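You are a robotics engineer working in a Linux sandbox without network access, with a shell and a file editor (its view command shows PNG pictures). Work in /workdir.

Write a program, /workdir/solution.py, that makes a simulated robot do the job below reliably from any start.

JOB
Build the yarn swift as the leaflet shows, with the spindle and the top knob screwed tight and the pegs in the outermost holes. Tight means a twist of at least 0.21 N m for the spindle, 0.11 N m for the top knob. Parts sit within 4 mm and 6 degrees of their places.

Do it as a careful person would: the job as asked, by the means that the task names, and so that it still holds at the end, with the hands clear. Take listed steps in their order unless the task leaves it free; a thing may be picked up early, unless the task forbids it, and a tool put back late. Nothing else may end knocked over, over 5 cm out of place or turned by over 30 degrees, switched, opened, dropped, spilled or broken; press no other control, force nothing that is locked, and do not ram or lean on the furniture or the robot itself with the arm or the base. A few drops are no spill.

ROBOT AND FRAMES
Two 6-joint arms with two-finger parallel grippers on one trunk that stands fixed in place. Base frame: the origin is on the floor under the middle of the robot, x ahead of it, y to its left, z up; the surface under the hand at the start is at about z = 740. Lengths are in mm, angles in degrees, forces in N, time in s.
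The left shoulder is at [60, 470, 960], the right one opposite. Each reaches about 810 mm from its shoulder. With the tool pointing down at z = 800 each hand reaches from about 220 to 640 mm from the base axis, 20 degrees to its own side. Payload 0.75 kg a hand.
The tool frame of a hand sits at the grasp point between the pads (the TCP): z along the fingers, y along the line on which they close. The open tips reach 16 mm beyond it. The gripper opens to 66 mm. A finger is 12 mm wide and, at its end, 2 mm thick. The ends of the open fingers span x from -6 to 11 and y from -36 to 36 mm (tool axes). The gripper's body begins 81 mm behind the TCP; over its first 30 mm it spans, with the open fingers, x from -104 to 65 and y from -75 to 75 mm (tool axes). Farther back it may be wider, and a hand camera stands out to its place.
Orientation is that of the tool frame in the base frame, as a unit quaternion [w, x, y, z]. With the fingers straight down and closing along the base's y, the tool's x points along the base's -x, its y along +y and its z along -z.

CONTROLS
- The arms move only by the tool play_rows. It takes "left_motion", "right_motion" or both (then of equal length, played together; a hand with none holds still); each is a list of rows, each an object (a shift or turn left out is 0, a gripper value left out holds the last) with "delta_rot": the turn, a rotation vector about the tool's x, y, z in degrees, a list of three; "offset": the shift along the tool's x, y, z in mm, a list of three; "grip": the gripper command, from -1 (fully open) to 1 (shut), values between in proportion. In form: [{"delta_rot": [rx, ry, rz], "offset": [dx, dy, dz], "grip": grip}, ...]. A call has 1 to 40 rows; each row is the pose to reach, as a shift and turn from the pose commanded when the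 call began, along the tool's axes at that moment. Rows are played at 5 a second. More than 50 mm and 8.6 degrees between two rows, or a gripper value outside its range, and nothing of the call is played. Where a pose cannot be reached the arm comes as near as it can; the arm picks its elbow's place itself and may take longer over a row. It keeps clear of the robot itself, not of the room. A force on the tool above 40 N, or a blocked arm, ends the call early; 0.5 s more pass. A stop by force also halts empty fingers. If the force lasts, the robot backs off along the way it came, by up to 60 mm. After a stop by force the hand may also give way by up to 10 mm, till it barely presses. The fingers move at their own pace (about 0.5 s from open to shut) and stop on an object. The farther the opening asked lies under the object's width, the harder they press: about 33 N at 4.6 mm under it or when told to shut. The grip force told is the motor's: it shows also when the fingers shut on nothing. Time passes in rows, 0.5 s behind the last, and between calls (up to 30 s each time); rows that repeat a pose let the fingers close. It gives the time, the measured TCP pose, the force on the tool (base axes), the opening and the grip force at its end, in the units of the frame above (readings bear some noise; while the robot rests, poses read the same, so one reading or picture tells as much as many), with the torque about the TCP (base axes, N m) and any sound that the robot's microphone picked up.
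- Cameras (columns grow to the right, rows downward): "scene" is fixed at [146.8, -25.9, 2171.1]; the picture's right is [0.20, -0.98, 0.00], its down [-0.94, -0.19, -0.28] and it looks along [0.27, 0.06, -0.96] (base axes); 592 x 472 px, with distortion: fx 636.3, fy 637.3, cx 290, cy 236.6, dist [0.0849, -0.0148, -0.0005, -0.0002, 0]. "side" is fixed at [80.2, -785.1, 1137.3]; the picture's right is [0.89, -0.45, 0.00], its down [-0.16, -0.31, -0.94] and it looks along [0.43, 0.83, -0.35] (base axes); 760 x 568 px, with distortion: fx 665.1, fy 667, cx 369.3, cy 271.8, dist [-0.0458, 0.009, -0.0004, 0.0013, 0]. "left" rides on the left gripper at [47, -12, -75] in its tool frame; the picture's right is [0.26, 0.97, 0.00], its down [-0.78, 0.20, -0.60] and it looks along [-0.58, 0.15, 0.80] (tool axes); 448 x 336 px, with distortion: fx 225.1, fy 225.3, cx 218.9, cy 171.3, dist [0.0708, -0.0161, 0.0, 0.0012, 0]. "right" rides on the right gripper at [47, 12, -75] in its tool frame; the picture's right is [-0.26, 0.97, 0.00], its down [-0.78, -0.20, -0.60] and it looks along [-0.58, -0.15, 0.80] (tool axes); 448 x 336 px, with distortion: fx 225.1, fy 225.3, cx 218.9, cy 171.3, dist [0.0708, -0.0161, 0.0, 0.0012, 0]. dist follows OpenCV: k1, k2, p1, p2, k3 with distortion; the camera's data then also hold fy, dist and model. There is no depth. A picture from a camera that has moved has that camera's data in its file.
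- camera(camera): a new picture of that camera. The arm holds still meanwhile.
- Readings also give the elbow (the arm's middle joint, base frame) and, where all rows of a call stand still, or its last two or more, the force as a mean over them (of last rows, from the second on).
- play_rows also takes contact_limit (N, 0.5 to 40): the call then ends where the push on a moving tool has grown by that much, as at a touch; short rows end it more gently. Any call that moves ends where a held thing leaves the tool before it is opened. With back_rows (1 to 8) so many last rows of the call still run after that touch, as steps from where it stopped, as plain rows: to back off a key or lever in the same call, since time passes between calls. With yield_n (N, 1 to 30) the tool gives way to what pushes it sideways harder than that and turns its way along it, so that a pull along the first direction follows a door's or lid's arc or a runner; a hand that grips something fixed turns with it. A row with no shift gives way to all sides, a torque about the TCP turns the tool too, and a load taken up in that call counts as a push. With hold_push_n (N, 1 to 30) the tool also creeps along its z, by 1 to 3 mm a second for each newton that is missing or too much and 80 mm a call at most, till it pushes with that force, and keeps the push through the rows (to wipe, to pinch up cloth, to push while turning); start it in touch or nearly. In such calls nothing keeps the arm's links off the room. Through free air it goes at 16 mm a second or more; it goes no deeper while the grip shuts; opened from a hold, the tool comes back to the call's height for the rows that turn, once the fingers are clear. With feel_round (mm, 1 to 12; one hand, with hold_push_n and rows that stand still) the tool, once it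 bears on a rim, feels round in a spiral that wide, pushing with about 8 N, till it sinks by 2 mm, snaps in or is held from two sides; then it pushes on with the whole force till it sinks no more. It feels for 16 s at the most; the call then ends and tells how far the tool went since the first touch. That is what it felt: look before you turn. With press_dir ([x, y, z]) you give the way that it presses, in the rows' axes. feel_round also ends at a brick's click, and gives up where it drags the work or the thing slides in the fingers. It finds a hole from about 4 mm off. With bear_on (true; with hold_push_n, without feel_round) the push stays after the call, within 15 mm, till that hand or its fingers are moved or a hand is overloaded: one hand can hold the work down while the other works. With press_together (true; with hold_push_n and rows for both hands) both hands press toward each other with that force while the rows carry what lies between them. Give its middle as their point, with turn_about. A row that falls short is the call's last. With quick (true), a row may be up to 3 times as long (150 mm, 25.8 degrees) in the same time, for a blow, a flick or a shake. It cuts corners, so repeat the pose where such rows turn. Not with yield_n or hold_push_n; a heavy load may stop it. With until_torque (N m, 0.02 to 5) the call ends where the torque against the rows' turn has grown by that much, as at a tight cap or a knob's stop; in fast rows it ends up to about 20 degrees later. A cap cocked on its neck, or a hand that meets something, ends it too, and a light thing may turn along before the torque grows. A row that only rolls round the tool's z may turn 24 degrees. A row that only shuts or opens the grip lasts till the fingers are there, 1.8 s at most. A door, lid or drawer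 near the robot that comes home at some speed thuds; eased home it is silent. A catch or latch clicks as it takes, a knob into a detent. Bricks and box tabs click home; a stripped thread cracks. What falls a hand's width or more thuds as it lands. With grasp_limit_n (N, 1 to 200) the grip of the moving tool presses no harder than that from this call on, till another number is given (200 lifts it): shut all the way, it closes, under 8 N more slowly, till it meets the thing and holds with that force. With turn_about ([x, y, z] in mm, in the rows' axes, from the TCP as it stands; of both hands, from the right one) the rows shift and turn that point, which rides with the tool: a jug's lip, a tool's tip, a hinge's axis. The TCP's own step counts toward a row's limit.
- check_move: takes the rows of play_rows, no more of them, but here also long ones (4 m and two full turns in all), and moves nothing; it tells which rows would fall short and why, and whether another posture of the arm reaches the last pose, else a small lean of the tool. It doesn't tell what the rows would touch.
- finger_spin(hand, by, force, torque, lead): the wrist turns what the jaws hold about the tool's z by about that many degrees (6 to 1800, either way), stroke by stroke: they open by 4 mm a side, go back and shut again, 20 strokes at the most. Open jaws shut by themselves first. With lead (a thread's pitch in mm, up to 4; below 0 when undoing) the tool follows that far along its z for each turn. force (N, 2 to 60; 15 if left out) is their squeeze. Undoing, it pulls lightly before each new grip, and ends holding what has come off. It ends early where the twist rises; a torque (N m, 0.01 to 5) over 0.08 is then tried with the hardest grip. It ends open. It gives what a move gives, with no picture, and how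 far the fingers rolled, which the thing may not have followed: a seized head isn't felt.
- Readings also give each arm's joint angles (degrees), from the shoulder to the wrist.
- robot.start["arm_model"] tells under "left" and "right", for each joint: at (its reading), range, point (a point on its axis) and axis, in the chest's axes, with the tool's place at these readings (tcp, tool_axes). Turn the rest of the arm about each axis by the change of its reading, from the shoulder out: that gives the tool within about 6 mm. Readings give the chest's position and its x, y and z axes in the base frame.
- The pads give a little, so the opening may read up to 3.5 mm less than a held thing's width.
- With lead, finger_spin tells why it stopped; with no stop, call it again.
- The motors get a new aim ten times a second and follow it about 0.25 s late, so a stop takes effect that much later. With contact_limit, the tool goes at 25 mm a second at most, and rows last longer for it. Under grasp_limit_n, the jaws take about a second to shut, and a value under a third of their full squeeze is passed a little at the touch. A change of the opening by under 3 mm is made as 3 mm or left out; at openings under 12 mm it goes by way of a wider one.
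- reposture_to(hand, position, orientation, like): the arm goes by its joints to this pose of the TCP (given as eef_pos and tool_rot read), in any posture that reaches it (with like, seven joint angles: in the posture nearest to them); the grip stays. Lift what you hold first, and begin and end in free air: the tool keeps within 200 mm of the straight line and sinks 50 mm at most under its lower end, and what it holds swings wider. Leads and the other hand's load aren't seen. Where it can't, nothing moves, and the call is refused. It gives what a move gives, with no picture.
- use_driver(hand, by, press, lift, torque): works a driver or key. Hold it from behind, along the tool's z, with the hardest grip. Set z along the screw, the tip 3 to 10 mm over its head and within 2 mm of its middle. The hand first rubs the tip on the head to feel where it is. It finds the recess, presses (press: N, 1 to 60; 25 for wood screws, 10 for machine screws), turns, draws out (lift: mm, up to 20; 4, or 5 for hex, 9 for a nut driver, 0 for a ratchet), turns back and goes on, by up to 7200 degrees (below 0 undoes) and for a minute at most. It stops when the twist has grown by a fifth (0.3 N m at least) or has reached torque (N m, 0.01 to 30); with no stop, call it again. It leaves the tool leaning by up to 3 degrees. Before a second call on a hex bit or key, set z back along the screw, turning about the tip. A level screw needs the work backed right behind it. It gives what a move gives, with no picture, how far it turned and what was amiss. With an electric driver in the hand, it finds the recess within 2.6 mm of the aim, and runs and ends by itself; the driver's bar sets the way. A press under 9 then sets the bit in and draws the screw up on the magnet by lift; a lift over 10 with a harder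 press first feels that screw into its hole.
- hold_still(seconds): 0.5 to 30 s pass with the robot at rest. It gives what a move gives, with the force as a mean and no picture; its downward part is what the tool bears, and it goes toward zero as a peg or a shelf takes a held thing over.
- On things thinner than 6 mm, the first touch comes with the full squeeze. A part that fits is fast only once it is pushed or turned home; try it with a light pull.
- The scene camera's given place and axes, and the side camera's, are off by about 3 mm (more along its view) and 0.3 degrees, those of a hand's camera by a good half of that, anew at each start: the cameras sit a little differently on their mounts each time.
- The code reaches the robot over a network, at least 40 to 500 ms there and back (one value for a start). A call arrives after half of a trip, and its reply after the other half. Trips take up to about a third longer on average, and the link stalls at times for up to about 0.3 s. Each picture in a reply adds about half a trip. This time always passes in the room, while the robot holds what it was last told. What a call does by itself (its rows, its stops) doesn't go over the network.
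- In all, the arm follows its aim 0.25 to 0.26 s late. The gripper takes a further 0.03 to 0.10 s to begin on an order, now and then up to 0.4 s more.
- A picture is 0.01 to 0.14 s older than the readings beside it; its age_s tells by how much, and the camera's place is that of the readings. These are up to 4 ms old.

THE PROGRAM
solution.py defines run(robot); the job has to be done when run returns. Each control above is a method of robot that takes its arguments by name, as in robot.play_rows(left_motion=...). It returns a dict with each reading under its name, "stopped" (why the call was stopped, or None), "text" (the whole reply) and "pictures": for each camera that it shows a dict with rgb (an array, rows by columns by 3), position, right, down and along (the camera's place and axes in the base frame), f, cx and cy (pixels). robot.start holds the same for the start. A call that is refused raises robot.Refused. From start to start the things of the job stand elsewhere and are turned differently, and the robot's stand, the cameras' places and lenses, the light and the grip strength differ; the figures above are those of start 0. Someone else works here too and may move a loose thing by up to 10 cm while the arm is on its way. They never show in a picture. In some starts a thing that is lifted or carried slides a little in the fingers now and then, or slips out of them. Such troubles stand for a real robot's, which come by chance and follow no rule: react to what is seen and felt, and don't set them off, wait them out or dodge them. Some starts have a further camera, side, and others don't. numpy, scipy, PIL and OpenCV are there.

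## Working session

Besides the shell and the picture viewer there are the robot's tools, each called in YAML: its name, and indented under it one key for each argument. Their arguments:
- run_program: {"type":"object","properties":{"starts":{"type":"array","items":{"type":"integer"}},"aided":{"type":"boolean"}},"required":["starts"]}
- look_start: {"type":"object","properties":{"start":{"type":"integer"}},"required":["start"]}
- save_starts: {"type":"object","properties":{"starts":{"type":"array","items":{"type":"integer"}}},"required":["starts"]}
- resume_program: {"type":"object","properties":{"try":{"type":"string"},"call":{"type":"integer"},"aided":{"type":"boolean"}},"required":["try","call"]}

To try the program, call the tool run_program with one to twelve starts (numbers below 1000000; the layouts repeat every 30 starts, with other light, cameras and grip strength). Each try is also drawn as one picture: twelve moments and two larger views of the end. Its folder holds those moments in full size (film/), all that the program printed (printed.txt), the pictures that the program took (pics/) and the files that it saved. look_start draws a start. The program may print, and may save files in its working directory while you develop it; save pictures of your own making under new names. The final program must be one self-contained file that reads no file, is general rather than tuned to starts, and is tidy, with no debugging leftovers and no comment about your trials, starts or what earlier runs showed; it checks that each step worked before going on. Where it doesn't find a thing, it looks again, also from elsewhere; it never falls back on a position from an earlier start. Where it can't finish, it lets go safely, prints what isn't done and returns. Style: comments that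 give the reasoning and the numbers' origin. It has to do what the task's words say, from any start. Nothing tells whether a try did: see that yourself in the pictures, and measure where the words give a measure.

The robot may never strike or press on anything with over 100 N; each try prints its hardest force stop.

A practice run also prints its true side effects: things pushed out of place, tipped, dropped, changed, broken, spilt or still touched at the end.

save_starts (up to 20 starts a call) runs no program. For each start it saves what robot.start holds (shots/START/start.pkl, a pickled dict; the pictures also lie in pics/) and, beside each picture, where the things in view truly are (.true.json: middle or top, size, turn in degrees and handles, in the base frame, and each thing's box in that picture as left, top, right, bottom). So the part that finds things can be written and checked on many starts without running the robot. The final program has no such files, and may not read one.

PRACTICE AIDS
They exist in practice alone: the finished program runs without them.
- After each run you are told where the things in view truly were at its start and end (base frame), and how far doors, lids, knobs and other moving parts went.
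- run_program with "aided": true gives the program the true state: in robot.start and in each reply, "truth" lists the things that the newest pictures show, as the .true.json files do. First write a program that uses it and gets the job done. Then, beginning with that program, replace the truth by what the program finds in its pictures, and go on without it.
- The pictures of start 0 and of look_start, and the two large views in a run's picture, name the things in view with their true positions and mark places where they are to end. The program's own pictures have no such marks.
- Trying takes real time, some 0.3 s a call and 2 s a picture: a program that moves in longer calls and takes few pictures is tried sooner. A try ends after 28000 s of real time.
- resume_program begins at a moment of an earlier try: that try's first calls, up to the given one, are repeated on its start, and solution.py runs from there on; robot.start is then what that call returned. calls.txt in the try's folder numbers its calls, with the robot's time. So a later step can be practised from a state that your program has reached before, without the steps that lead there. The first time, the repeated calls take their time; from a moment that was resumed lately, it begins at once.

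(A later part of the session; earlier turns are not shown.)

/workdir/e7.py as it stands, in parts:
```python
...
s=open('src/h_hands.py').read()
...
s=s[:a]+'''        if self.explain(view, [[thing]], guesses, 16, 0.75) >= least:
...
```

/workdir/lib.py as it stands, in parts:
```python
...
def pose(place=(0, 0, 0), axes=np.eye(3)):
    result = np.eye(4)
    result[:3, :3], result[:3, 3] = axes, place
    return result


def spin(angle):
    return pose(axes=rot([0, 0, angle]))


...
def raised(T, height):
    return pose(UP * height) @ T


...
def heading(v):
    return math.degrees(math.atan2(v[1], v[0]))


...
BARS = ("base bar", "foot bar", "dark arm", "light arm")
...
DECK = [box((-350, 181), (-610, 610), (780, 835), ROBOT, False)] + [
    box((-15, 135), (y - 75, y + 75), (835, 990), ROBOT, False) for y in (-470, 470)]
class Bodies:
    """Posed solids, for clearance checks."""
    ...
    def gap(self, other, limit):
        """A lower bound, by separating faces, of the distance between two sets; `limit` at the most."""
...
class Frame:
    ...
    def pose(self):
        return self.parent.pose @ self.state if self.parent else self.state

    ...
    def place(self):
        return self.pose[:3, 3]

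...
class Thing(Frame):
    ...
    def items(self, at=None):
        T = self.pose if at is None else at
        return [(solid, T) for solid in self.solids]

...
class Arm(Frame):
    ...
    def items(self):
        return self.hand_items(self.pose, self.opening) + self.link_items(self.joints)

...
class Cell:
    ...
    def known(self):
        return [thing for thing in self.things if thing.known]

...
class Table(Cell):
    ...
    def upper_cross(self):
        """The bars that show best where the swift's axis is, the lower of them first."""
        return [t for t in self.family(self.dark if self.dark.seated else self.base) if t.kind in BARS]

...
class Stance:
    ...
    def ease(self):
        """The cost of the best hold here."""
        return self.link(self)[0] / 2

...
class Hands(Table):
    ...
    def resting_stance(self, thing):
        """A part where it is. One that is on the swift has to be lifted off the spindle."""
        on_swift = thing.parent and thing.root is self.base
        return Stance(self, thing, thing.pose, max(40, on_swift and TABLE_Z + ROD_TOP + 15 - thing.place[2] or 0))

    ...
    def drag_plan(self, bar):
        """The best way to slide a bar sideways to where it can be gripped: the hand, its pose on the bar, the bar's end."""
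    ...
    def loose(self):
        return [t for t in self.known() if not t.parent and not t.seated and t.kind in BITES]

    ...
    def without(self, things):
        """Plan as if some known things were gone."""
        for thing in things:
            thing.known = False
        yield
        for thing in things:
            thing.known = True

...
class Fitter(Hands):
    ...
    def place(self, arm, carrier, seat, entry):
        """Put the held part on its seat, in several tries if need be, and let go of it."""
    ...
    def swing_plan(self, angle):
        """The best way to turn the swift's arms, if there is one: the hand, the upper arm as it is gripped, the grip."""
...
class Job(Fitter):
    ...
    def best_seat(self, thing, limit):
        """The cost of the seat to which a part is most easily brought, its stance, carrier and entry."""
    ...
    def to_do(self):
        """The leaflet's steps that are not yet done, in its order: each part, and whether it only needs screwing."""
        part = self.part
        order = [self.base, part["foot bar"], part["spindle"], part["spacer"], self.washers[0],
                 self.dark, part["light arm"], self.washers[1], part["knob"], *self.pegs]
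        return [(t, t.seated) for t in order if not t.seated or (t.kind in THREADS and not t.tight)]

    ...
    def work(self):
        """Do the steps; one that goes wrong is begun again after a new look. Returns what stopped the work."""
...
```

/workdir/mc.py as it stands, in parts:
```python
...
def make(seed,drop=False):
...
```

```bash
cd /workdir; cat src/g_grips.py src/e_cell.py
```

```text
# ---------------------------------------------------------------- choosing grips

# Where each kind is gripped, the best way first: the point (x, z) on which the pads centre, the width there
# and the height of the underside there. Held off its middle, a bar pivots in the jaws under a push of 5 N;
# but the foot bar has to be, or the fingers would meet the base bar before the notches do.
BITES = {"base bar": [(0, 7, 44, 0), (-38, 13, 44, 0)], "foot bar": [(-38, 13, 44, 0), (-48, 13, 44, 0)],
         "dark arm": [(0, 5.5, 34, 0), (-30, 10, 34, 0), (-42, 10, 34, 0)],
         "light arm": [(0, 14, 34, 8.5), (-33, 10, 34, 0), (-43, 10, 34, 0)],
         "spindle": [(0, 30, 29.5, 0), (0, 56, 7.7, 0)], "spacer": [(0, 11, 26, 0)], "washer": [(0, 4.5, 32, 0)],
         "knob": [(0, 18, 29.5, 0)], "peg": [(0, 109, 19, 0), (0, 60, 12, 0)]}
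PAD_X, TIP_Z, TIP_HALF = 3.3, 16.0, 5.0        # the pad's middle line, the tip and half its width, tool axes
LEANS = (0, 12, -12, 24, -24, 34, -34, 45, -45, 52, -52)
MOST_LEAN = 57
GAZE = np.array([-0.59, 0, 0.8])       # the way that a hand camera looks, tool axes
BITE = np.array([PAD_X, 0, 8])         # about where a held part pivots
ROLL = 16                              # with more, the upper finger would miss a bar's edge
RELAY = 2.5                            # what a change of grip on the table costs; a 40 degree lean costs 1
FLOOR_CELL = 5.0

# The tool's pose in the part's frame, the part's width, the opening on the way in, and the grip's own cost.
# A rough grip serves only from one place on the table to another.
Grip = collections.namedtuple("Grip", "tool width opening cost rough")


def backed(T, distance):
    return T @ pose([0, 0, -distance])


def lean(T):
    return 180 - tilt(T)


@functools.lru_cache(None)
def grips(kind):
    """The grips on a part. A round part may stand or lie, so it has them at every pitch.

    Far out or beside the robot's deck the jaws can't close level: a bar then has grips that are rolled
    about its length, and a lying round part shallow ones, with which the lower tip clears the table.
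    """
    height = max(solid.corners[:, 2].max() for solid in SHAPES[kind])
    radius = np.inf if kind in BARS else max(solid.corners[:, 0].max() for solid in SHAPES[kind])
    pitches = LEANS if kind in BARS else sorted({wrap(a + turn) for a in LEANS for turn in (0, 90, 180, 270)})
    pitches = [*pitches, 19] if kind == "peg" else pitches
    part, result = Bodies([(solid, STILL) for solid in SHAPES[kind]]), []
    for (x, z, width, under), pitch in itertools.product(BITES[kind], pitches):
        sin, cos = abs(math.sin(math.radians(pitch))), abs(math.cos(math.radians(pitch)))
        by_shank = kind == "peg" and width < 19
        if by_shank and sin < 0.9:             # that is only for a lying peg whose head is hard to get at
            continue
        # The tips pass the bite by up to 9 mm, but stay 2 mm off any face that the part may rest on.
        faces = [(z - under if abs(pitch) < 90 else height - z, cos, sin), (radius, sin, cos)]
        depth = min([9] + [(far - 2 - TIP_HALF * across) / along for far, along, across in faces if along > 0.5])
        # At these pitches the hand camera does not show a held peg's tip.
        blind = kind == "peg" and (pitch > 19 or -36 < pitch < -15)
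        ways = [(0, depth, 13, blind + 0.8 * ((x, z) != BITES[kind][0][:2]))]
        if x and abs(pitch) < 40:
            drop = (width / 2 + 7) * math.sin(math.radians(ROLL)) - 1
            ways += [(roll, min(depth, (z - 2 - TIP_HALF * sin) / cos) - drop / cos, 10, 1.2) for roll in (ROLL, -ROLL)]
        elif kind in ("spindle", "peg") and sin > 0.7:
            ways += [(0, 3, 10, blind + 0.8)]
        # On the thin washer, a leaning tip's lowest corner has to come up to the washer's middle.
        ahead = TIP_HALF * math.sin(math.radians(pitch)) * (kind == "washer")
        for roll, depth, spare, cost in ways:
            # The knob is turned as it is held, so it goes on the wrist's axis rather than the pad's middle.
            T = (pose([x + ahead, 0, z], rot([roll, 0, 0])) @ tool_pose([0, 0, 0], 0, pitch)
                 @ pose([0 if kind == "knob" and pitch == 0 else -PAD_X, 0, depth - TIP_Z]))
            hand = [(s, T @ pose([0, side * width / 2, 0])) for side in FINGERS for s in FINGERS[side]]
            if (depth + abs(ahead) > -0.5 and Bodies([(solid, T) for solid in HAND_BODY]).gap(part, 5) >= 5
                    and (width > 10 or Bodies(hand).gap(Bodies([(SHAPES[kind][1], STILL)]), 2) >= 2)):
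                rough = bool(roll or by_shank or (x and kind in ("dark arm", "light arm")))
                result.append(Grip(T, width, width + spare, cost, rough))
    return result


def alike(thing, at):
    """Poses in which a part looks as it does at `at`; in the first two, the jaws of its grips close level."""
    if thing.kind in BARS:
        turns = (0, 180)
    elif abs(at[2, 2]) > 0.7:
        turns = sorted(range(0, 360, 15), key=lambda turn: turn % 180)
    else:
        turns = [heading(at[2]) + roll + half for roll in (0, 12, -12, 24, -24, 36, -36) for half in (0, 180)]
    return [at @ spin(turn) for turn in turns]


def matched(thing, at, model):
    """The pose, of those in which a part looks as it does at `at`, that is turned most like `model`."""
    M = at[:3, :3].T @ model[:3, :3]
    turn = heading([M[0, 0] + M[1, 1], M[1, 0] - M[0, 1]])
    return at @ spin(180 * round(turn / 180) if thing.kind in BARS else turn)


class Stance:
    """A part at one pose, and what it costs each hand to hold it there in each grip.

    The hand has to be able to `rise` from it; a `fine` stance, on the swift, asks for a better grip.
    """

    def __init__(self, cell, thing, at, rise=40, fine=False, most_lean=MOST_LEAN, besides=()):
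        self.cell, self.thing, self.at, self.rise = cell, thing, at, rise
        self.copies, self.rated, self.care = alike(thing, at), {}, 3 if fine else 1
        self.obstacles = Bodies(cell.standing([thing]) + list(besides))
        # The least lean gives a lower bound of the cost, which spares most of the work.
        tools = {i: min((T @ grip.tool for T in self.copies[:2]), key=lean) for i, grip in enumerate(grips(thing.kind))
                 if not (fine and grip.rough)}
        self.bounds = {(arm, i): self.slant(T) + grips(thing.kind)[i].cost / 2
                       for i, T in tools.items() for arm in cell.arms if lean(T) < most_lean}

    def slant(self, T):
        """The cost of a tool's lean; it is more where the hand camera then looks flat along the table."""
        gaze = math.degrees(math.acos(-T[2, :3] @ GAZE))
        return self.care * ((lean(T) / 40) ** 2 + (max(0, gaze - 62) / 25) ** 2)

    def grip(self, key):
        return grips(self.thing.kind)[key[1]]

    def hold(self, key):
        """The cost of a hand and grip (infinite if it won't do), and the part's pose as it is then turned."""
        if key not in self.rated:
            arm, grip = key[0], self.grip(key)
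            solved = [(arm.solve(T @ grip.tool), T) for T in self.copies if lean(T @ grip.tool) < MOST_LEAN]
            solved = [((abs(q[3]) + abs(q[5])) / 400 + self.slant(T @ grip.tool) + grip.cost / 2, T)
                      for q, T in solved if q is not None]
            best = (np.inf, None)
            for cost, T in sorted(solved, key=first):
                if cost < best[0]:
                    best = min(best, (cost + self.strain(arm, T @ grip.tool, grip.opening), T), key=first)
            # What has gone wrong once is less readily tried the same way again.
            self.rated[key] = (best[0] + 0.2 * self.cell.tried[self.thing, arm, id(grip)], best[1])
        return self.rated[key]

    def strain(self, arm, T, opening):
        """More near the joints' limits and near other things, at T and on the ways in and out."""
        aims = T, raised(T, self.rise), backed(T, 60)
        joints = [arm.solve(aim) for aim in aims]
        if any(q is None for q in joints):
            return np.inf
        joints = joints - arm.state[:6]
        spare, room = np.minimum(joints - JOINT_LOW, JOINT_HIGH - joints).min(), 12
        if spare < 0 or Bodies(arm.hand_items(T, opening)).low[:, 2].min() < TABLE_Z + 0.5:
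            return np.inf
        for q, aim in zip(joints, aims):
            room = self.cell.room(arm, q, opening, [], self.obstacles, room, False, aim)
            if room < 1:
                return np.inf
        # A nearly stretched arm follows small moves badly.
        stretch = self.care * max(0, 1 - (joints[0, 2] - JOINT_LOW[2]) / 30) ** 2
        return stretch + 1.5 * max(0, 1 - spare / 15) ** 2 + 2 * (1 - room / 12) ** 2

    def link(self, other, limit=np.inf):
        """The cheapest hand and grip that take the part from here to another stance: its cost and key."""
        best = (limit, None)
        for bound, key in sorted(((b + other.bounds[k], k) for k, b in self.bounds.items() if k in other.bounds), key=first):
            if bound < best[0] and self.hold(key)[0] + other.bounds[key] < best[0]:
                best = min(best, (self.hold(key)[0] + other.hold(key)[0], key), key=first)
        return best if best[1] else (np.inf, None)

    def ease(self):
        """The cost of the best hold here."""
        return self.link(self)[0] / 2

    def effort(self, other, limit=np.inf):
        """The cost of getting the part to another stance, directly or by setting it down once on the way."""
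        direct = self.link(other, limit)[0]
        # A peg would have to be laid down, and could roll away.
        if min(direct, limit) < RELAY or (self.thing.kind == "peg" and self.thing.parent):
            return direct
        return min(direct, RELAY + self.ease() + other.ease())


class Floor:
    """A map of the table that tells how far each place is from the nearest of some solids or from its edge."""

    def __init__(self, table, items, edge=0):
        self.low = table.low - 300
        free = np.zeros(np.int32((table.high + 300 - self.low) / FLOOR_CELL), np.uint8)
        (x0, y0), (x1, y1) = (self.cells(corner) for corner in (table.low - edge, table.high + edge))
        free[x0:x1, y0:y1] = 1
        for solid, T in items:
            cv2.fillConvexPoly(free, cv2.convexHull(self.cells(apply(T, solid.corners))[:, ::-1].copy()), 0)
        self.distance = cv2.distanceTransform(free, cv2.DIST_L2, 5) * FLOOR_CELL

    def cells(self, points):
        return np.round((points[..., :2] - self.low) / FLOOR_CELL).astype(np.int32)

    def room(self, places, outline):
        """For each place, the least distance of an outline's points when it is moved there."""
        i, j = np.moveaxis(self.cells(places[:, None, :2] + outline[:, :2]), -1, 0)
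        return self.distance[i.clip(0, self.distance.shape[0] - 1), j.clip(0, self.distance.shape[1] - 1)].min(1)


def footprint(items):
    """Points 12 mm apart round the shadow of some solids."""
    hull = cv2.convexHull(np.vstack([apply(T, s.corners)[:, :2] for s, T in items]).astype(np.float32))[:, 0]
    sides = zip(hull, np.roll(hull, 1, 0))
    return np.vstack([np.linspace(a, b, int(norm(b - a) / 12) + 1, endpoint=False) for a, b in sides])


# ---------------------------------------------------------------- looking and moving

STILL = np.eye(4)
DECK_ITEMS = [(solid, STILL) for solid in DECK]


def tool_pose(place, yaw, lean=0.0):
    """The tool with its camera toward `yaw` + 180, its fingers leaning toward `yaw`."""
    return pose(place, rot(UP * yaw) @ rot([0, 180 - lean, 0]))


def grip_for(opening):
    return float(np.clip(1 - 2 * opening / FULL_OPENING, -1, 1))


class Cell:
    """The robot, its cameras and the things on the table."""

    def __init__(self, robot):
        self.robot, self.belief = robot, Belief()
        self.arms = [Arm(self.belief, robot.start, side) for side in ("left", "right")]
        self.left, self.right = self.arms
        self.cameras = {name: Frame(self.belief, None, camera_pose(picture), [3.5] * 3 + [0.3] * 3)
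                        for name, picture in robot.start["pictures"].items() if name in ("scene", "side")}
        self.things, self.leaflets, self.clutter = [], [], []
        self.tried = collections.Counter()     # how often each part has been reached for with each hand and grip

    def other(self, arm):
        return self.right if arm is self.left else self.left

    def call(self, control, **arguments):
        try:
            reply = getattr(self.robot, control)(**arguments)
        except self.robot.Refused as refusal:
            raise Trouble("a call was refused: %s" % refusal)
        if control != "camera":
            for arm in self.arms:
                arm.read(reply)
        return reply

    def known(self):
        return [thing for thing in self.things if thing.known]

    def view(self, name):
        picture = self.call("camera", camera=name)["pictures"][name]
        if name in self.cameras:
            return View(picture, self.cameras[name])
        arm = self.left if name == "left" else self.right
        # The camera's place, with its mount averaged over all pictures, is a steadier reading of the tool's.
        arm.pictures += 1
        arm.mount = between(arm.mount, inverse(arm.chain(arm.joints)[0]) @ camera_pose(picture), 1 / arm.pictures)
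        arm.joints = arm.solve(camera_pose(picture) @ inverse(arm.mount))
        arm.tool.attach(arm, arm.pose, [0.3] * 3 + [0.1] * 3)
        return View(picture, arm.camera)

    def screens(self, view):
        """What can hide a part in a picture."""
        items = DECK_ITEMS + self.leaflets
        for arm in self.arms:
            items += arm.finger_items(arm.tool.pose, arm.opening) if view.camera is arm.camera else arm.items()
        return items

    def play(self, arm, commands, grip=None, **options):
        """Play commanded poses as rows, with more between them where a step is too long; returns the last reply."""
        poses = []
        for last, T in zip([arm.command] + commands, commands):
            mm, degrees = apart(last, T)
            count = int(max(mm / 48, degrees / 8.4)) + 1
            poses += [between(last, T, i / count) for i in range(1, count)] + [T]
        for i in range(0, len(poses), 40):
            steps = [inverse(arm.command) @ T for T in poses[i:i + 40]]
            rows = [{"offset": D[:3, 3].tolist(), "delta_rot": rotvec(D[:3, :3]).tolist()} for D in steps]
            if grip is not None:
                rows[0]["grip"] = grip
            reply = self.call("play_rows", **{arm.side + "_motion": rows}, **options)
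            arm.command = poses[i:i + 40][-1]
            if reply["stopped"]:
                arm.resync()
                break
        return reply

    def follow(self, arm, path, grip=None, free=True, **options):
        """Move along joint readings, one to a row; a move through free air teaches the joints' lag."""
        commands, way = arm.commands(path)
        travel = np.abs(path[-1] - arm.joints)[:5].max()
        reply = self.play(arm, commands, grip, **options)
        if free and not reply["stopped"]:
            arm.learn_lag(way, travel)
        return reply

    def standing(self, ignore=()):
        """All solids that no hand holds, the robot's arms apart."""
        things = [thing for thing in self.known() if thing not in ignore and all(thing is not a.held for a in self.arms)]
        return DECK_ITEMS + self.leaflets + self.clutter + [item for thing in things for item in thing.items()]

    def room(self, arm, q, opening, load, obstacles, limit, table=True, T=None):
        """The clearance of the hand, forearm and load (solids posed in the tool's frame) at joint readings q."""
        T = arm.truth(q)[0] if T is None else T
        moving = Bodies(arm.hand_items(T, opening) + arm.link_items(q)[1:] + [(s, T @ at) for s, at in load])
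        return moving.gap(obstacles, min(limit, moving.low[:, 2].min() - TABLE_Z) if table else limit)

    def route(self, arm, goal, opening):
        """Joint readings, one to a row, to `goal`: straight in the joints, else by way of raised poses."""
        obstacles, load, margin = Bodies(self.standing() + self.other(arm).items()), arm.load(), 30
        ends = [max(1.0, self.room(arm, q, opening, load, obstacles, margin)) for q in (arm.joints, goal)]
        best = (-np.inf, None)
        for height in (0, 160, 230, 300, 370):
            path = arm.arch(goal, TABLE_Z + height, 0.6 if load else 1.0)
            places = np.array([arm.chain(q)[0][:3, 3] for q in [arm.joints] + path])
            # Near its ends a path may come as close to things as the ends themselves do.
            need = np.min([0.7 * end + 0.15 * np.linalg.norm(places[1:] - place, axis=1)
                           for end, place in zip(ends, places[[0, -1]])], 0).clip(0, margin)
            worst = min(self.room(arm, q, opening, load, obstacles, margin) / n for q, n in zip(path, need))
            if worst >= 1:
                return path
            best = max(best, (worst, path), key=first)
        if best[0] < 0.4:
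            raise Trouble("no clear way for the %s hand" % arm.side)
        return best[1]

    def travel(self, arm, T, opening=None):
        goal = arm.reach(T)
        if goal is None:
            raise Trouble("a pose is out of the %s hand's reach" % arm.side)
        path = self.route(arm, goal, opening or arm.opening)
        arm.parked = False
        self.expect_free(self.follow(arm, path, grip_for(opening) if opening else None))

    def expect_free(self, reply):
        if reply["stopped"]:
            raise Trouble("a move was stopped: %s" % reply["stopped"])

    def line(self, arm, T, step):
        """Joint readings that take the tool straight to T, `step` mm to a row."""
        start = arm.pose
        mm, degrees = apart(start, T)
        count = int(max(mm / step, degrees / 5)) + 1
        path = [arm.reach(between(start, T, (i + 1) / count)) for i in range(count)]
        if any(q is None for q in path):
            raise Trouble("a line leaves the %s hand's reach" % arm.side)
        return path

    def glide(self, arm, T, step=15, within=None, free=True):
        """Move straight to T and, if asked, correct what friction has left till it is `within` so many mm."""
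        for _ in range(4):
            self.expect_free(self.follow(arm, self.line(arm, T, step), free=free))
            mm, degrees = apart(arm.pose, T)
            if within is None or max(mm, degrees) < within:
                break

    def withdraw(self, arm, T):
        """Move straight toward T for as far as the arm reaches."""
        aims = (between(arm.pose, T, share) for share in (1, 0.8, 0.6, 0.4, 0.2))
        self.glide(arm, next((aim for aim in aims if arm.reach(aim, -2) is not None), T), 10)

    def press(self, arm, force):
        """Bear straight down with a force; with none, the joints are left slack within their friction."""
        self.expect_free(self.follow(arm, [arm.pressing(arm.joints, force)], free=False))

    def park(self, arm):
        """Draw the arm in beside its shoulder, out of the cameras' and the other arm's way."""
        if not arm.parked:
            outward = np.sign(arm.shoulder[1])
            self.travel(arm, tool_pose(arm.shoulder + [210, outward * 170, 110], outward * 39))
            arm.parked = True
```

```bash
cd /workdir; cat src/i_fits.py
```

```text
# ---------------------------------------------------------------- fitting and screwing

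# The fingers that hold the light arm by its middle meet the dark one when it has 8 mm to go. A peg is
# loose in its hole, and a push at the arm's end would tip the swift: it too is let go before its seat.
LAST_DROP = {"light arm": 9, "peg": 3}
PEG_DEPTH, BLOCK_DEPTH = 16, 22        # of the holes in the arms and in the peg block
# A held peg's tip is least well seen across the line on which the jaws close: its tries differ that way.
PEG_OFFSETS = (0, 0, 2, -2, 0, 4, -4, 1, -1)
PLAY = 4                               # the degrees by which the arms rock on the spindle at a touch
STROKE = 150                           # the wrist's turn to either side; its range is 175


def dipped(seat, angle):
    """The turn of an arm that takes a hole's end of it down."""
    return pose(axes=rot([0, angle * np.sign(seat[0, 3]), 0]))


class Caught(Trouble):
    """A part has come down on a rim beside its way in."""


class Fitter(Hands):
    """Putting parts into and onto one another."""

    def jolt(self, slide=1.5, root=None):
        """The swift, or another carrier, has been touched: it may have slid, and the arms may have turned."""
        (root or self.base).doubt([slide, slide, 0, 0, 0, 2])
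        for bar in (self.dark, self.part["light arm"]):
            if bar.seated:                 # the notches leave each arm 2.7 degrees of play on the other
                bar.doubt([0.3, 0.3, 0, 0.15, 0.15, 2])

    def watch(self, arm, thing):
        """Measure a part that sits on the swift, and the swift."""
        cross = self.upper_cross()
        self.jolt()
        if not self.explain(self.view(arm.side), [cross, [thing]], self.turned(cross[0], 42, 7), 8):
            raise Trouble("the %s is not seen on the swift" % thing.kind)

    def align(self, arm, carrier):
        """Measure the held part and what it is to go on; a touch may have turned that, or slid it unseen along itself."""
        group, root = self.upper_cross() if carrier.root is self.base else [carrier], carrier.root
        slid = [{root: pose(mm * group[0].pose[:3, 0]) @ root.state} for mm in (8, -8, 16, -16) if len(group) == 1]
        self.check_load(arm, group, guesses=self.turned(group[0], 12, 4) + slid)

    def lower(self, arm, goal, height, step, free=False):
        """Move the held part to a height over its goal; returns how far from the goal it has come to rest."""
        self.glide(arm, self.carry(arm, goal, height), step, free=free)
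        LOG("lower", height, self.miss(arm, goal))
        return self.miss(arm, goal)

    def hover(self, arm, carrier, seat, entry):
        """Bring the held part to 2 mm over its first touch, and anew while friction leaves it 0.8 mm or more aside."""
        self.travel(arm, self.carry(arm, carrier.pose @ seat, entry + 28))
        self.align(arm, carrier)
        for again in range(5):
            miss = self.lower(arm, carrier.pose @ seat, entry + 12, 8, True)
            if not again:
                self.align(arm, carrier)
            # Only ever downward: a joint that reverses stands still within its friction for several mm.
            for over in (7, 4, 2):
                miss = self.lower(arm, carrier.pose @ seat, min(entry + over, miss[2] - 1), 2, True)
            if norm(miss[:2]) < 0.8:
                break
        return miss[2]

    def feel(self, arm, carrier, seat, inside):
        """Feel round for the way on, which drags the carrier along; returns the held part's height over its seat."""
        entered = self.miss(arm, carrier.pose @ seat)[2] < inside
        self.play(arm, [arm.command] * 3, hold_push_n=8, feel_round=4, press_dir=(-arm.pose[2, :3]).tolist())
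        arm.resync()
        self.jolt(4, carrier.root)
        miss = self.miss(arm, carrier.pose @ seat)
        LOG("felt", miss)
        if miss[2] < inside and not entered:
            # The hand also sinks where the part has pivoted in the jaws instead of going in.
            view, saved = self.view(arm.side), self.belief.save()
            arm.held.loosen(3 * self.slips(arm)[2], BITE)
            entered = self.explain(view, [[arm.held]]) and self.miss(arm, carrier.pose @ seat)[2] < inside
            self.belief.restore(saved)
        if not entered:
            raise Caught("the %s does not find its way in" % arm.held.kind)
        carrier.root.state = pose(miss * [1, 1, 0]) @ carrier.root.state
        return miss[2]

    def insert(self, arm, carrier, seat, entry, insist):
        """Lower the held part onto its seat, which it first touches from `entry` mm above.

        It may catch at that touch, and is then felt in only if the caller insists; or at the rod's shoulder,
        10 mm farther down. Each stage asks for 7 mm more, which presses a part that has caught with some 3 N.
        """
        thing, height = arm.held, self.hover(arm, carrier, seat, entry)
        end, inside = LAST_DROP.get(thing.kind, 0), entry - min(3, entry / 2)
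        if thing.kind == "peg" and carrier.root is self.base:
            return self.plant(arm, carrier, seat)
        for stage in sorted({max(end - 3, entry - 7), max(end - 3, entry - 17), end - 3}, reverse=True):
            for feels_left in (2, 1, 0):
                if height > stage + 1.5:
                    height = self.lower(arm, carrier.pose @ seat, stage, 2 if stage > entry - 20 else 5)[2]
                if height < max(stage + 4, end + min(3, entry / 2)):
                    break
                if not feels_left or not (insist or height < inside):
                    self.jolt(1.5, carrier.root)
                    raise Caught("the %s does not go into its place" % thing.kind)
                height = self.feel(arm, carrier, seat, inside)

    def peg_depth(self, arm, bar, seat, dips):
        """How deep the held peg is in its hole, while it may have dipped the arm's end by one of some angles."""
        view, saved = self.view(arm.side), self.belief.save()
        bar.doubt([0, 0, 0, 2, 2, 0])
        seen = self.explain(view, [self.upper_cross()], [{bar: bar.state @ dipped(seat, angle)} for angle in dips], enough=1)
        depth = PEG_DEPTH - self.miss(arm, bar.pose @ seat)[2]
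        LOG("peg depth", seen, depth)
        self.belief.restore(saved)
        return depth if seen else -np.inf

    def plant(self, arm, bar, seat):
        """Lower the held peg into an arm of the swift, till it is deep enough to slide home by itself.

        A push would tip the swift, so a peg that meets the rim is lifted again. But one that is part way in
        and askew binds, and would lift the swift: if the arm's end comes up with it, it is eased in instead.
        """
        went = all(self.lower(arm, bar.pose @ seat, stage, 2)[2] < stage + 5 for stage in (PEG_DEPTH - 7, 0))
        self.jolt()
        if went and self.peg_depth(arm, bar, seat, [PLAY]) > PEG_DEPTH / 2:
            return
        self.lower(arm, bar.pose @ seat, PEG_DEPTH + 9, 3)
        if self.peg_depth(arm, bar, seat, [-PLAY, -2 * PLAY]) < -3:
            raise Caught("the peg has caught on the rim of its hole")
        for rock in ((0, 0), (2, 0), (0, 2), (-2, 0), (0, -2), (4, 0), (0, 4), (-4, 0), (0, -4)):
            self.lower(arm, bar.pose @ dipped(seat, PLAY) @ seat @ pose(axes=rot([*rock, 0])), 3, 2)
            self.jolt()
            if self.peg_depth(arm, bar, seat, [PLAY, 2 * PLAY]) > PEG_DEPTH / 2:
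                break

    def draw_off(self, arm):
        """Lift the held part straight up till it is clear of the swift or the peg block."""
        rise = TABLE_Z + ROD_TOP + 15 - Bodies(arm.held.items()).low[:, 2].min()
        if rise > 5 and (arm.held.kind == "peg" or norm((arm.held.place - self.base.place)[:2]) < 230):
            self.withdraw(arm, raised(arm.pose, rise))

    def place(self, arm, carrier, seat, entry):
        """Put the held part on its seat, in several tries if need be, and let go of it."""
        thing, reviewed = arm.held, False
        offsets = PEG_OFFSETS if thing.kind == "peg" else (0,) * 4
        for tries, offset in enumerate(offsets, 1):
            aside = pose(offset * carrier.pose[:3, :3].T @ unit(np.cross(UP, arm.pose[:3, 1])))
            try:
                self.insert(arm, carrier, aside @ seat, entry, tries > 2)
                break
            except Trouble as trouble:
                LOG("RETRY", trouble)
                caught = isinstance(trouble, Caught)
                if tries == len(offsets) or not self.between_jaws(arm) or (reviewed and not caught):
                    raise
                self.draw_off(arm)
                if not caught:                 # the carrier may have been moved farther than the hand camera follows
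                    self.review()
                    reviewed = True
                    if not carrier.known or (carrier is self.base and not carrier.seated):
                        raise
        if thing.kind == "knob":               # it only perches on the rod till its thread has taken
            self.stroke(arm, 3)
        self.press(arm, 0)
        thing.seat = seat
        self.release(arm, carrier, carrier.pose @ seat, PEG_PLAY)

    def put_in(self, goal, carrier, entry):
        """Fetch a part and put it on its seat; returns the arm that did it."""
        before = carrier.pose
        arm, turned = self.fetch(goal)
        self.place(arm, carrier, inverse(before) @ raised(turned, -LAST_DROP.get(goal.thing.kind, 0)), entry)
        return arm

    def put_back(self, arm):
        """A peg, which could roll off the table, goes into a free hole of its block if it can."""
        block = self.part["peg block"]
        for hole in self.free_holes() if arm.held.kind == "peg" else ():
            hole = self.turned_to_suit(arm, hole, arm.held.state)
            if hole is not None:
                with contextlib.suppress(Trouble):
                    return self.place(arm, block, inverse(block.pose) @ hole, BLOCK_DEPTH)
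        return super().put_back(arm)

    def sits(self, arm, thing):
        """Look at a part that was let go on its seat: it sits if it is within the job's 4 mm and 6 degrees."""
        thing.forget([0.5, 0.5, 3, 1.5, 1.5, 2 if thing.kind in BARS else 0])
        self.watch(arm, thing)
        off = inverse(thing.seat) @ thing.state
        LOG("seated", thing.kind, off[:3, 3], rotvec(off[:3, :3]))
        # A screw may be farther down its thread; till it is tight, the spindle leans by up to 7 degrees.
        shift = np.r_[off[:2, 3], max(0, off[2, 3])]
        thing.seated = norm(shift) < 4 and tilt(off) < (9 if thing.kind in ("spindle", "knob") else 6)
        return thing.seated

    def recheck(self, thing):
        """Whether a part that was let go on the swift sits there after all, as seen from up to three places."""
        arm = min(self.arms, key=lambda a: norm((thing.place - a.shoulder)[:2]))
        self.park(self.other(arm))
        top = np.r_[thing.place[:2], max(TABLE_Z + ROD_TOP, Bodies(thing.items()).high[:, 2].max())]
        for turn in (0, 70, -70):
            aims = (backed(tool_pose(top, heading(top - arm.shoulder) + turn, lean), 45) for lean in (0, 15, 30))
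            with contextlib.suppress(Trouble, StopIteration):
                self.travel(arm, next(aim for aim in aims if arm.reach(aim) is not None), FULL_OPENING)
                return self.sits(arm, thing)
        self.lose(thing)
        raise Trouble("the %s is not on the swift" % thing.kind)

    def swing_plan(self, angle):
        """The best way to turn the swift's arms, if there is one: the hand, the upper arm as it is gripped, the grip."""
        bar = self.upper_cross()[-1]
        stance, options = Stance(self, bar, bar.pose, most_lean=30), []
        for (key, cost), T in itertools.product(stance.bounds.items(), stance.copies):
            arm, grip = key[0], stance.grip(key)
            path = [arm.reach(backed(T @ spin(a) @ grip.tool, back), 2)
                    for a in np.linspace(0, angle, 10) for back in (0, 45)]
            level = abs(grip.tool[2, 1]) < 0.01
            if level and all(q is not None for q in path) and np.abs(np.diff(path, axis=0)).max() < 60:
                options.append((cost + stance.strain(arm, T @ grip.tool, grip.opening), arm, T, grip))
        cost, *plan = min(options, key=first, default=(np.inf,))
        return plan if cost < np.inf else None

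    def swing(self, angle):
        """Turn the swift's arms, holding the upper one beside the spindle."""
        bar, (arm, turned, grip) = self.upper_cross()[-1], self.swing_plan(angle)
        self.reach_for(arm, bar, turned, grip)
        self.shut_on(arm, bar, grip)
        start, tool = bar.pose, inverse(bar.pose) @ arm.pose
        path = [arm.reach(start @ spin(a) @ tool) for a in np.linspace(0, angle, int(abs(angle) / 4) + 2)[1:]]
        path = list(itertools.takewhile(lambda q: q is not None, path))
        reply = self.follow(arm, path or [arm.joints], free=False)
        self.dark.state = self.dark.state @ spin(heading((inverse(start) @ arm.pose @ inverse(tool))[:, 0]))
        self.expect_free(reply)
        self.set_jaws(arm, grip.opening)
        self.withdraw(arm, backed(arm.pose, 45))
        self.watch(arm, bar)

    def over_axis(self, arm, thing, height, wrist):
        """Joint readings with the wrist's axis on an upright part's, `height` above its grip."""
        place = apply(thing.pose, [0, 0, BITES[thing.kind][0][1]]) + UP * (height + TIP_Z - 8)
        q = arm.reach(tool_pose(place, heading(place - arm.shoulder)))
        if q is None:
            raise Trouble("the %s hand does not reach over the %s" % (arm.side, thing.kind))
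        return np.r_[q[:5], wrist]

    def twist(self, arm, reply):
        """The clockwise torque on what the hand holds: the reading less the wrist's friction, as read in a free roll."""
        return -np.dot(reply[arm.side + "_torque"], arm.pose[:3, 2]) - 0.09

    def stroke(self, arm, push):
        """Bear down and roll the wrist clockwise to its end; true if the thread stops it sooner or grows stiff."""
        q = arm.pressing(arm.joints, push)
        self.press(arm, push)
        angles = np.linspace(q[5], arm.sense * STROKE, int(abs(arm.sense * STROKE - q[5]) / 8) + 2)[1:]
        reply = self.follow(arm, [np.r_[q[:5], a] for a in angles], free=False, until_torque=0.12)
        LOG("rolled", arm.joints[5], self.twist(arm, reply), reply[arm.side + "_contact_force"])
        if reply["stopped"] and "torque" not in reply["stopped"]:
            self.expect_free(reply)
        return bool(reply["stopped"]) or self.twist(arm, reply) > 0.12

    def tighten(self, arm, torque, push):
        """Turn on in steps of 1.5 degrees (0.05 N m on a seated thread); true once the thread bears a torque.

        The readings scatter by 0.04 N m: two in a row must be well over it or, where the jaws begin to
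        slip, most of the last six just over it.
        """
        q, readings = arm.pressing(arm.joints, push), []
        while abs(q[5]) < JOINT_HIGH[5] and len(readings) < 24:
            q[5] += arm.sense * 1.5
            reply = self.follow(arm, [q] * 5, free=False)
            self.expect_free(reply)
            readings.append(self.twist(arm, reply))
            LOG("tighten", readings[-1], arm.joints[5], q[5], arm.opening, reply[arm.side + "_contact_force"])
            if len(readings) > 1 and min(readings[-2:]) > torque + 0.07:
                return True
        return len(readings) > 5 and np.median(readings[-6:]) > torque + 0.02

    def follow_screw(self, arm, thing):
        """Measure how far down its thread a part is. It counts as seated only while it is seen."""
        thing.doubt([0, 0, 1.5, 0.5, 0.5, 0])
        thing.seated = False
        self.watch(arm, thing)
        thing.seated = True

    def screw(self, thing, seat, torque, push):
        """Run a part down its thread to a height over the base and tighten it, a stroke of the wrist at a time.

        The hand bears down as it turns, so that the table's friction holds the swift against the twist.
        """
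        arm = min(self.arms, key=lambda a: norm((thing.place - a.shoulder)[:2]))
        start, opening = -arm.sense * STROKE, BITES[thing.kind][0][2] + 11
        self.park(self.other(arm))
        # The spindle's rod stands 76 mm above its grip.
        self.travel(arm, arm.truth(self.over_axis(arm, thing, 100 if thing.kind == "spindle" else 45, start))[0], opening)
        for height in (30,) + (0,) * 16:
            self.follow_screw(arm, thing)
            aim = arm.truth(self.over_axis(arm, thing, height, start))[0]
            LOG("stroke", thing.state[2, 3], tilt(thing.state), aim[:3, 3] - arm.place, self.base.place, heading(self.base.pose[:, 0]))
            if apart(aim, arm.pose)[0] > 1.5:
                self.glide(arm, aim, 8, None if height else 1.2)
            if height:
                continue
            self.shut_on(arm, thing, Grip(None, BITES[thing.kind][0][2], opening, 0, False))
            snug = self.stroke(arm, push / 2)
            tight = snug and self.tighten(arm, torque, push)
            self.press(arm, 0)
            self.set_jaws(arm, opening)
            if tight:
                self.follow_screw(arm, thing)
                LOG("tight at", thing.state[2, 3])
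                if thing.state[2, 3] > seat + 2:
                    raise Trouble("the %s binds before its seat" % thing.kind)
                thing.tight = True
                return self.withdraw(arm, raised(arm.pose, 100 if thing.kind == "spindle" else 45))
            self.expect_free(self.follow(arm, arm.rows(arm.joints, self.over_axis(arm, thing, 0, start), 1.0)))
        raise Trouble("the %s does not come tight" % thing.kind)
```

```bash
cd /workdir; export OMP_NUM_THREADS=1 OPENBLAS_NUM_THREADS=1; python3 mc.py 62,302,103,50,80, 0 | cut -c1-900; python3 mc.py 62,302,103,50, 0 why | cut -c1-900
```

```text
62 FAIL 3_start32 26s 1090 washer:l0 >(320,5) base:r12 >(395,20) base:l0 >(415,150) spacer:l0 >(515,245) foot:l0 spindle:l46* spacer:l11 washer:l11 dark:r0 >(320,-115) dark:l23 [light no hand can take the light to its place ]
302 FAIL 4_start62 27s 1090 washer:l0 >(335,20) base:r12 >(410,5) base:l11 >(420,140) spacer:l0 >(530,230) foot:l0 spindle:l44 spacer:l12 washer:l11 dark:r0 >(320,-115) dark:l23 [light no hand can take the light to its place ]
50 FAIL _start110 11s 454 washer:l0 >(305,170) base:l24 >(490,215) foot:l0 spindle:l46* [spacer no hand can take the spacer to its place ]
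103 FAIL 2_start13 33s 1535 base:l11 >(450,80) foot:l0 MOVED dark(244,-259) spindle:l43* spacer:l0 washer:r11 >(315,-70) washer:l12 dark:r0 >(465,-280) dark:r33 [dark no clear way for the right hand ] >(466,-280) dark:r33 [dark no clear way for the right hand ] >(463,-282) dark:r33 [dark no clear way for the right hand ] >(464,-283) dark:r33 [dark no clear way for the right hand ] >(463,-282) dark:r33 [dark no clear way for the right hand ] >(463,-282) dark:r33 [dark no clear way for the right hand ] >(462,-280) dark:r33 [dark no clear way for the right hand ] >(461,-282) dark:r33 [dark no clear way for the right hand ] >(462,-280) dark:r33 [dark no clear way for the right hand ] >(462,-277) dark:r33 [dark no clear way for the right hand ] >(464,-279)
80 ok _start110 23s 2141 washer:l0 >(410,50) spacer:l51 >(425,590) base:l24 >(490,215) foot:l0 spindle:l45 spacer:l0 washer:l12 dark:r0 >(305,-10) dark:l0 swing15 light:l0 washer:r23 >(335,80) washer:l0 swing15 knob:l0 peg:l12 peg:l24* swing30 peg:r23* swing-90 peg:r23*
62 FAIL 3_start32 23s 1090 >(320,-115) dark:l23 [light no hand can take the light to its place ] <put_on> [light no hand can take the light to its place ]
302 FAIL 4_start62 25s 1090 >(320,-115) dark:l23 [light no hand can take the light to its place ] <put_on> [light no hand can take the light to its place ]
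50 FAIL _start110 10s 454 foot:l0 spindle:l46* [spacer no hand can take the spacer to its place ] <put_on> [spacer no hand can take the spacer to its place ]
103 FAIL 2_start13 34s 1535 >(465,-280) dark:r33 {from 32 load/clutter at 466,-269,796 l34; to -12 load/deck at 270,-640,1070 l0; worst -12 load/deck at 270,-640,1070 l0} [dark no clear way for the right hand ] <put_on>put_in>place>review>park>travel>route>route>
```

```bash
cd /workdir; export OMP_NUM_THREADS=1 OPENBLAS_NUM_THREADS=1; cat > t48.py <<'E'
import sys
import mc,lib
from lib import *
seed=int(sys.argv[1])
c,src=mc.make(seed)
r=c.work()
print(src,r,c.log)
t=c.to_do()[0][0]
print(t.kind,t.place,heading(t.pose[:,0]),'base',c.base.place,'dark',heading(c.dark.pose[:,0]))
print('loose',[(x.kind,x.place.round()) for x in c.loose()])
print('deck',[(s.corners.min(0),s.corners.max(0)) for s in DECK])
st=c.resting_stance(t); print('ease',st.ease())
if t.kind in BARS: print('drag',c.drag_plan(t) is not None)
state=c.dark.state
if c.dark.seated:
  for a in range(-90,91,15):
    c.dark.state=state@spin(a)
    st=c.resting_stance(t)
    overhead = Bodies([item for bar in c.upper_cross() if bar is not t for item in bar.items()])
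    room = Bodies(t.items(raised(t.pose, 74))).gap(overhead, 25)
    e=st.ease(); bs=c.best_seat(t,np.inf)[0]; dp=c.drag_plan(t) is not None if t.kind in BARS else None
    c.dark.state=state
    print(a,'ease',e,'room',room,'seat',bs,'drag',dp,'swing',c.swing_plan(a) is not None)
with c.without([x for x in c.known() if x is not t]):
    print('alone',c.resting_stance(t).ease())
E
python3 t48.py 62 & python3 t48.py 50 > /tmp/o50; wait; cat /tmp/o50
```

```text
runs/033_start32 no hand can take the light arm to its place ['washer:l0', '>(320,5)', 'base bar:r12', '>(395,20)', 'base bar:l0', '>(415,150)', 'spacer:l0', '>(515,245)', 'foot bar:l0', 'spindle:l46*', 'spacer:l11', 'washer:l11', 'dark arm:r0', '>(320,-115)', 'dark arm:l23', '[light arm no hand can take the light arm to its place ]', '[light arm no hand can take the light arm to its place ]', '[light arm no hand can take the light arm to its place ]', '[light arm no hand can take the light arm to its place ]', '[light arm no hand can take the light arm to its place ]', '[light arm no hand can take the light arm to its place ]', '[light arm no hand can take the light arm to its place ]', '[light arm no hand can take the light arm to its place ]', '[light arm no hand can take the light arm to its place ]', '[light arm no hand can take the light arm to its place ]']
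light arm [211.27 186.85 740.  ] -88.73734070963661 base [414.62 150.87 740.  ] dark -45.000000000000014
loose [('light arm', array([211., 187., 740.])), ('washer', array([273.,  61., 740.])), ('knob', array([502., -86., 740.]))]
deck [(array([-350., -610.,  780.]), array([181., 610., 835.])), (array([ -15., -545.,  835.]), array([ 135., -395.,  990.])), (array([-15., 395., 835.]), array([135., 545., 990.]))]
ease inf
drag False
-90 ease inf room 25 seat inf drag False swing True
-75 ease inf room 25 seat inf drag False swing True
-60 ease inf room 25 seat inf drag False swing True
-45 ease inf room 25 seat inf drag False swing True
-30 ease inf room 25 seat inf drag False swing True
-15 ease inf room 25 seat inf drag False swing True
0 ease inf room 25 seat inf drag False swing True
15 ease inf room 5.719257180429366 seat inf drag False swing True
30 ease inf room -9.0 seat inf drag False swing True
45 ease inf room -14.82498554907093 seat inf drag False swing True
60 ease inf room -12.8148647774388 seat inf drag False swing True
75 ease inf room 1.960942023466231 seat inf drag False swing True
90 ease inf room 25 seat inf drag False swing True
alone inf
runs/036_start110 no hand can take the spacer to its place ['washer:l0', '>(305,170)', 'base bar:l24', '>(490,215)', 'foot bar:l0', 'spindle:l46*', '[spacer no hand can take the spacer to its place ]', '[spacer no hand can take the spacer to its place ]', '[spacer no hand can take the spacer to its place ]', '[spacer no hand can take the spacer to its place ]', '[spacer no hand can take the spacer to its place ]', '[spacer no hand can take the spacer to its place ]', '[spacer no hand can take the spacer to its place ]', '[spacer no hand can take the spacer to its place ]', '[spacer no hand can take the spacer to its place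 ]', '[spacer no hand can take the spacer to its place ]']
spacer [782.13 437.57 740.  ] -115.97374257542438 base [490.19 217.53 740.  ] dark -95.59711228989296
loose [('light arm', array([328., 420., 740.])), ('dark arm', array([319., -96., 740.])), ('washer', array([541., -61., 740.])), ('washer', array([304., 171., 740.])), ('spacer', array([782., 438., 740.])), ('knob', array([469., 101., 740.]))]
deck [(array([-350., -610.,  780.]), array([181., 610., 835.])), (array([ -15., -545.,  835.]), array([ 135., -395.,  990.])), (array([-15., 395., 835.]), array([135., 545., 990.]))]
ease inf
alone inf
```

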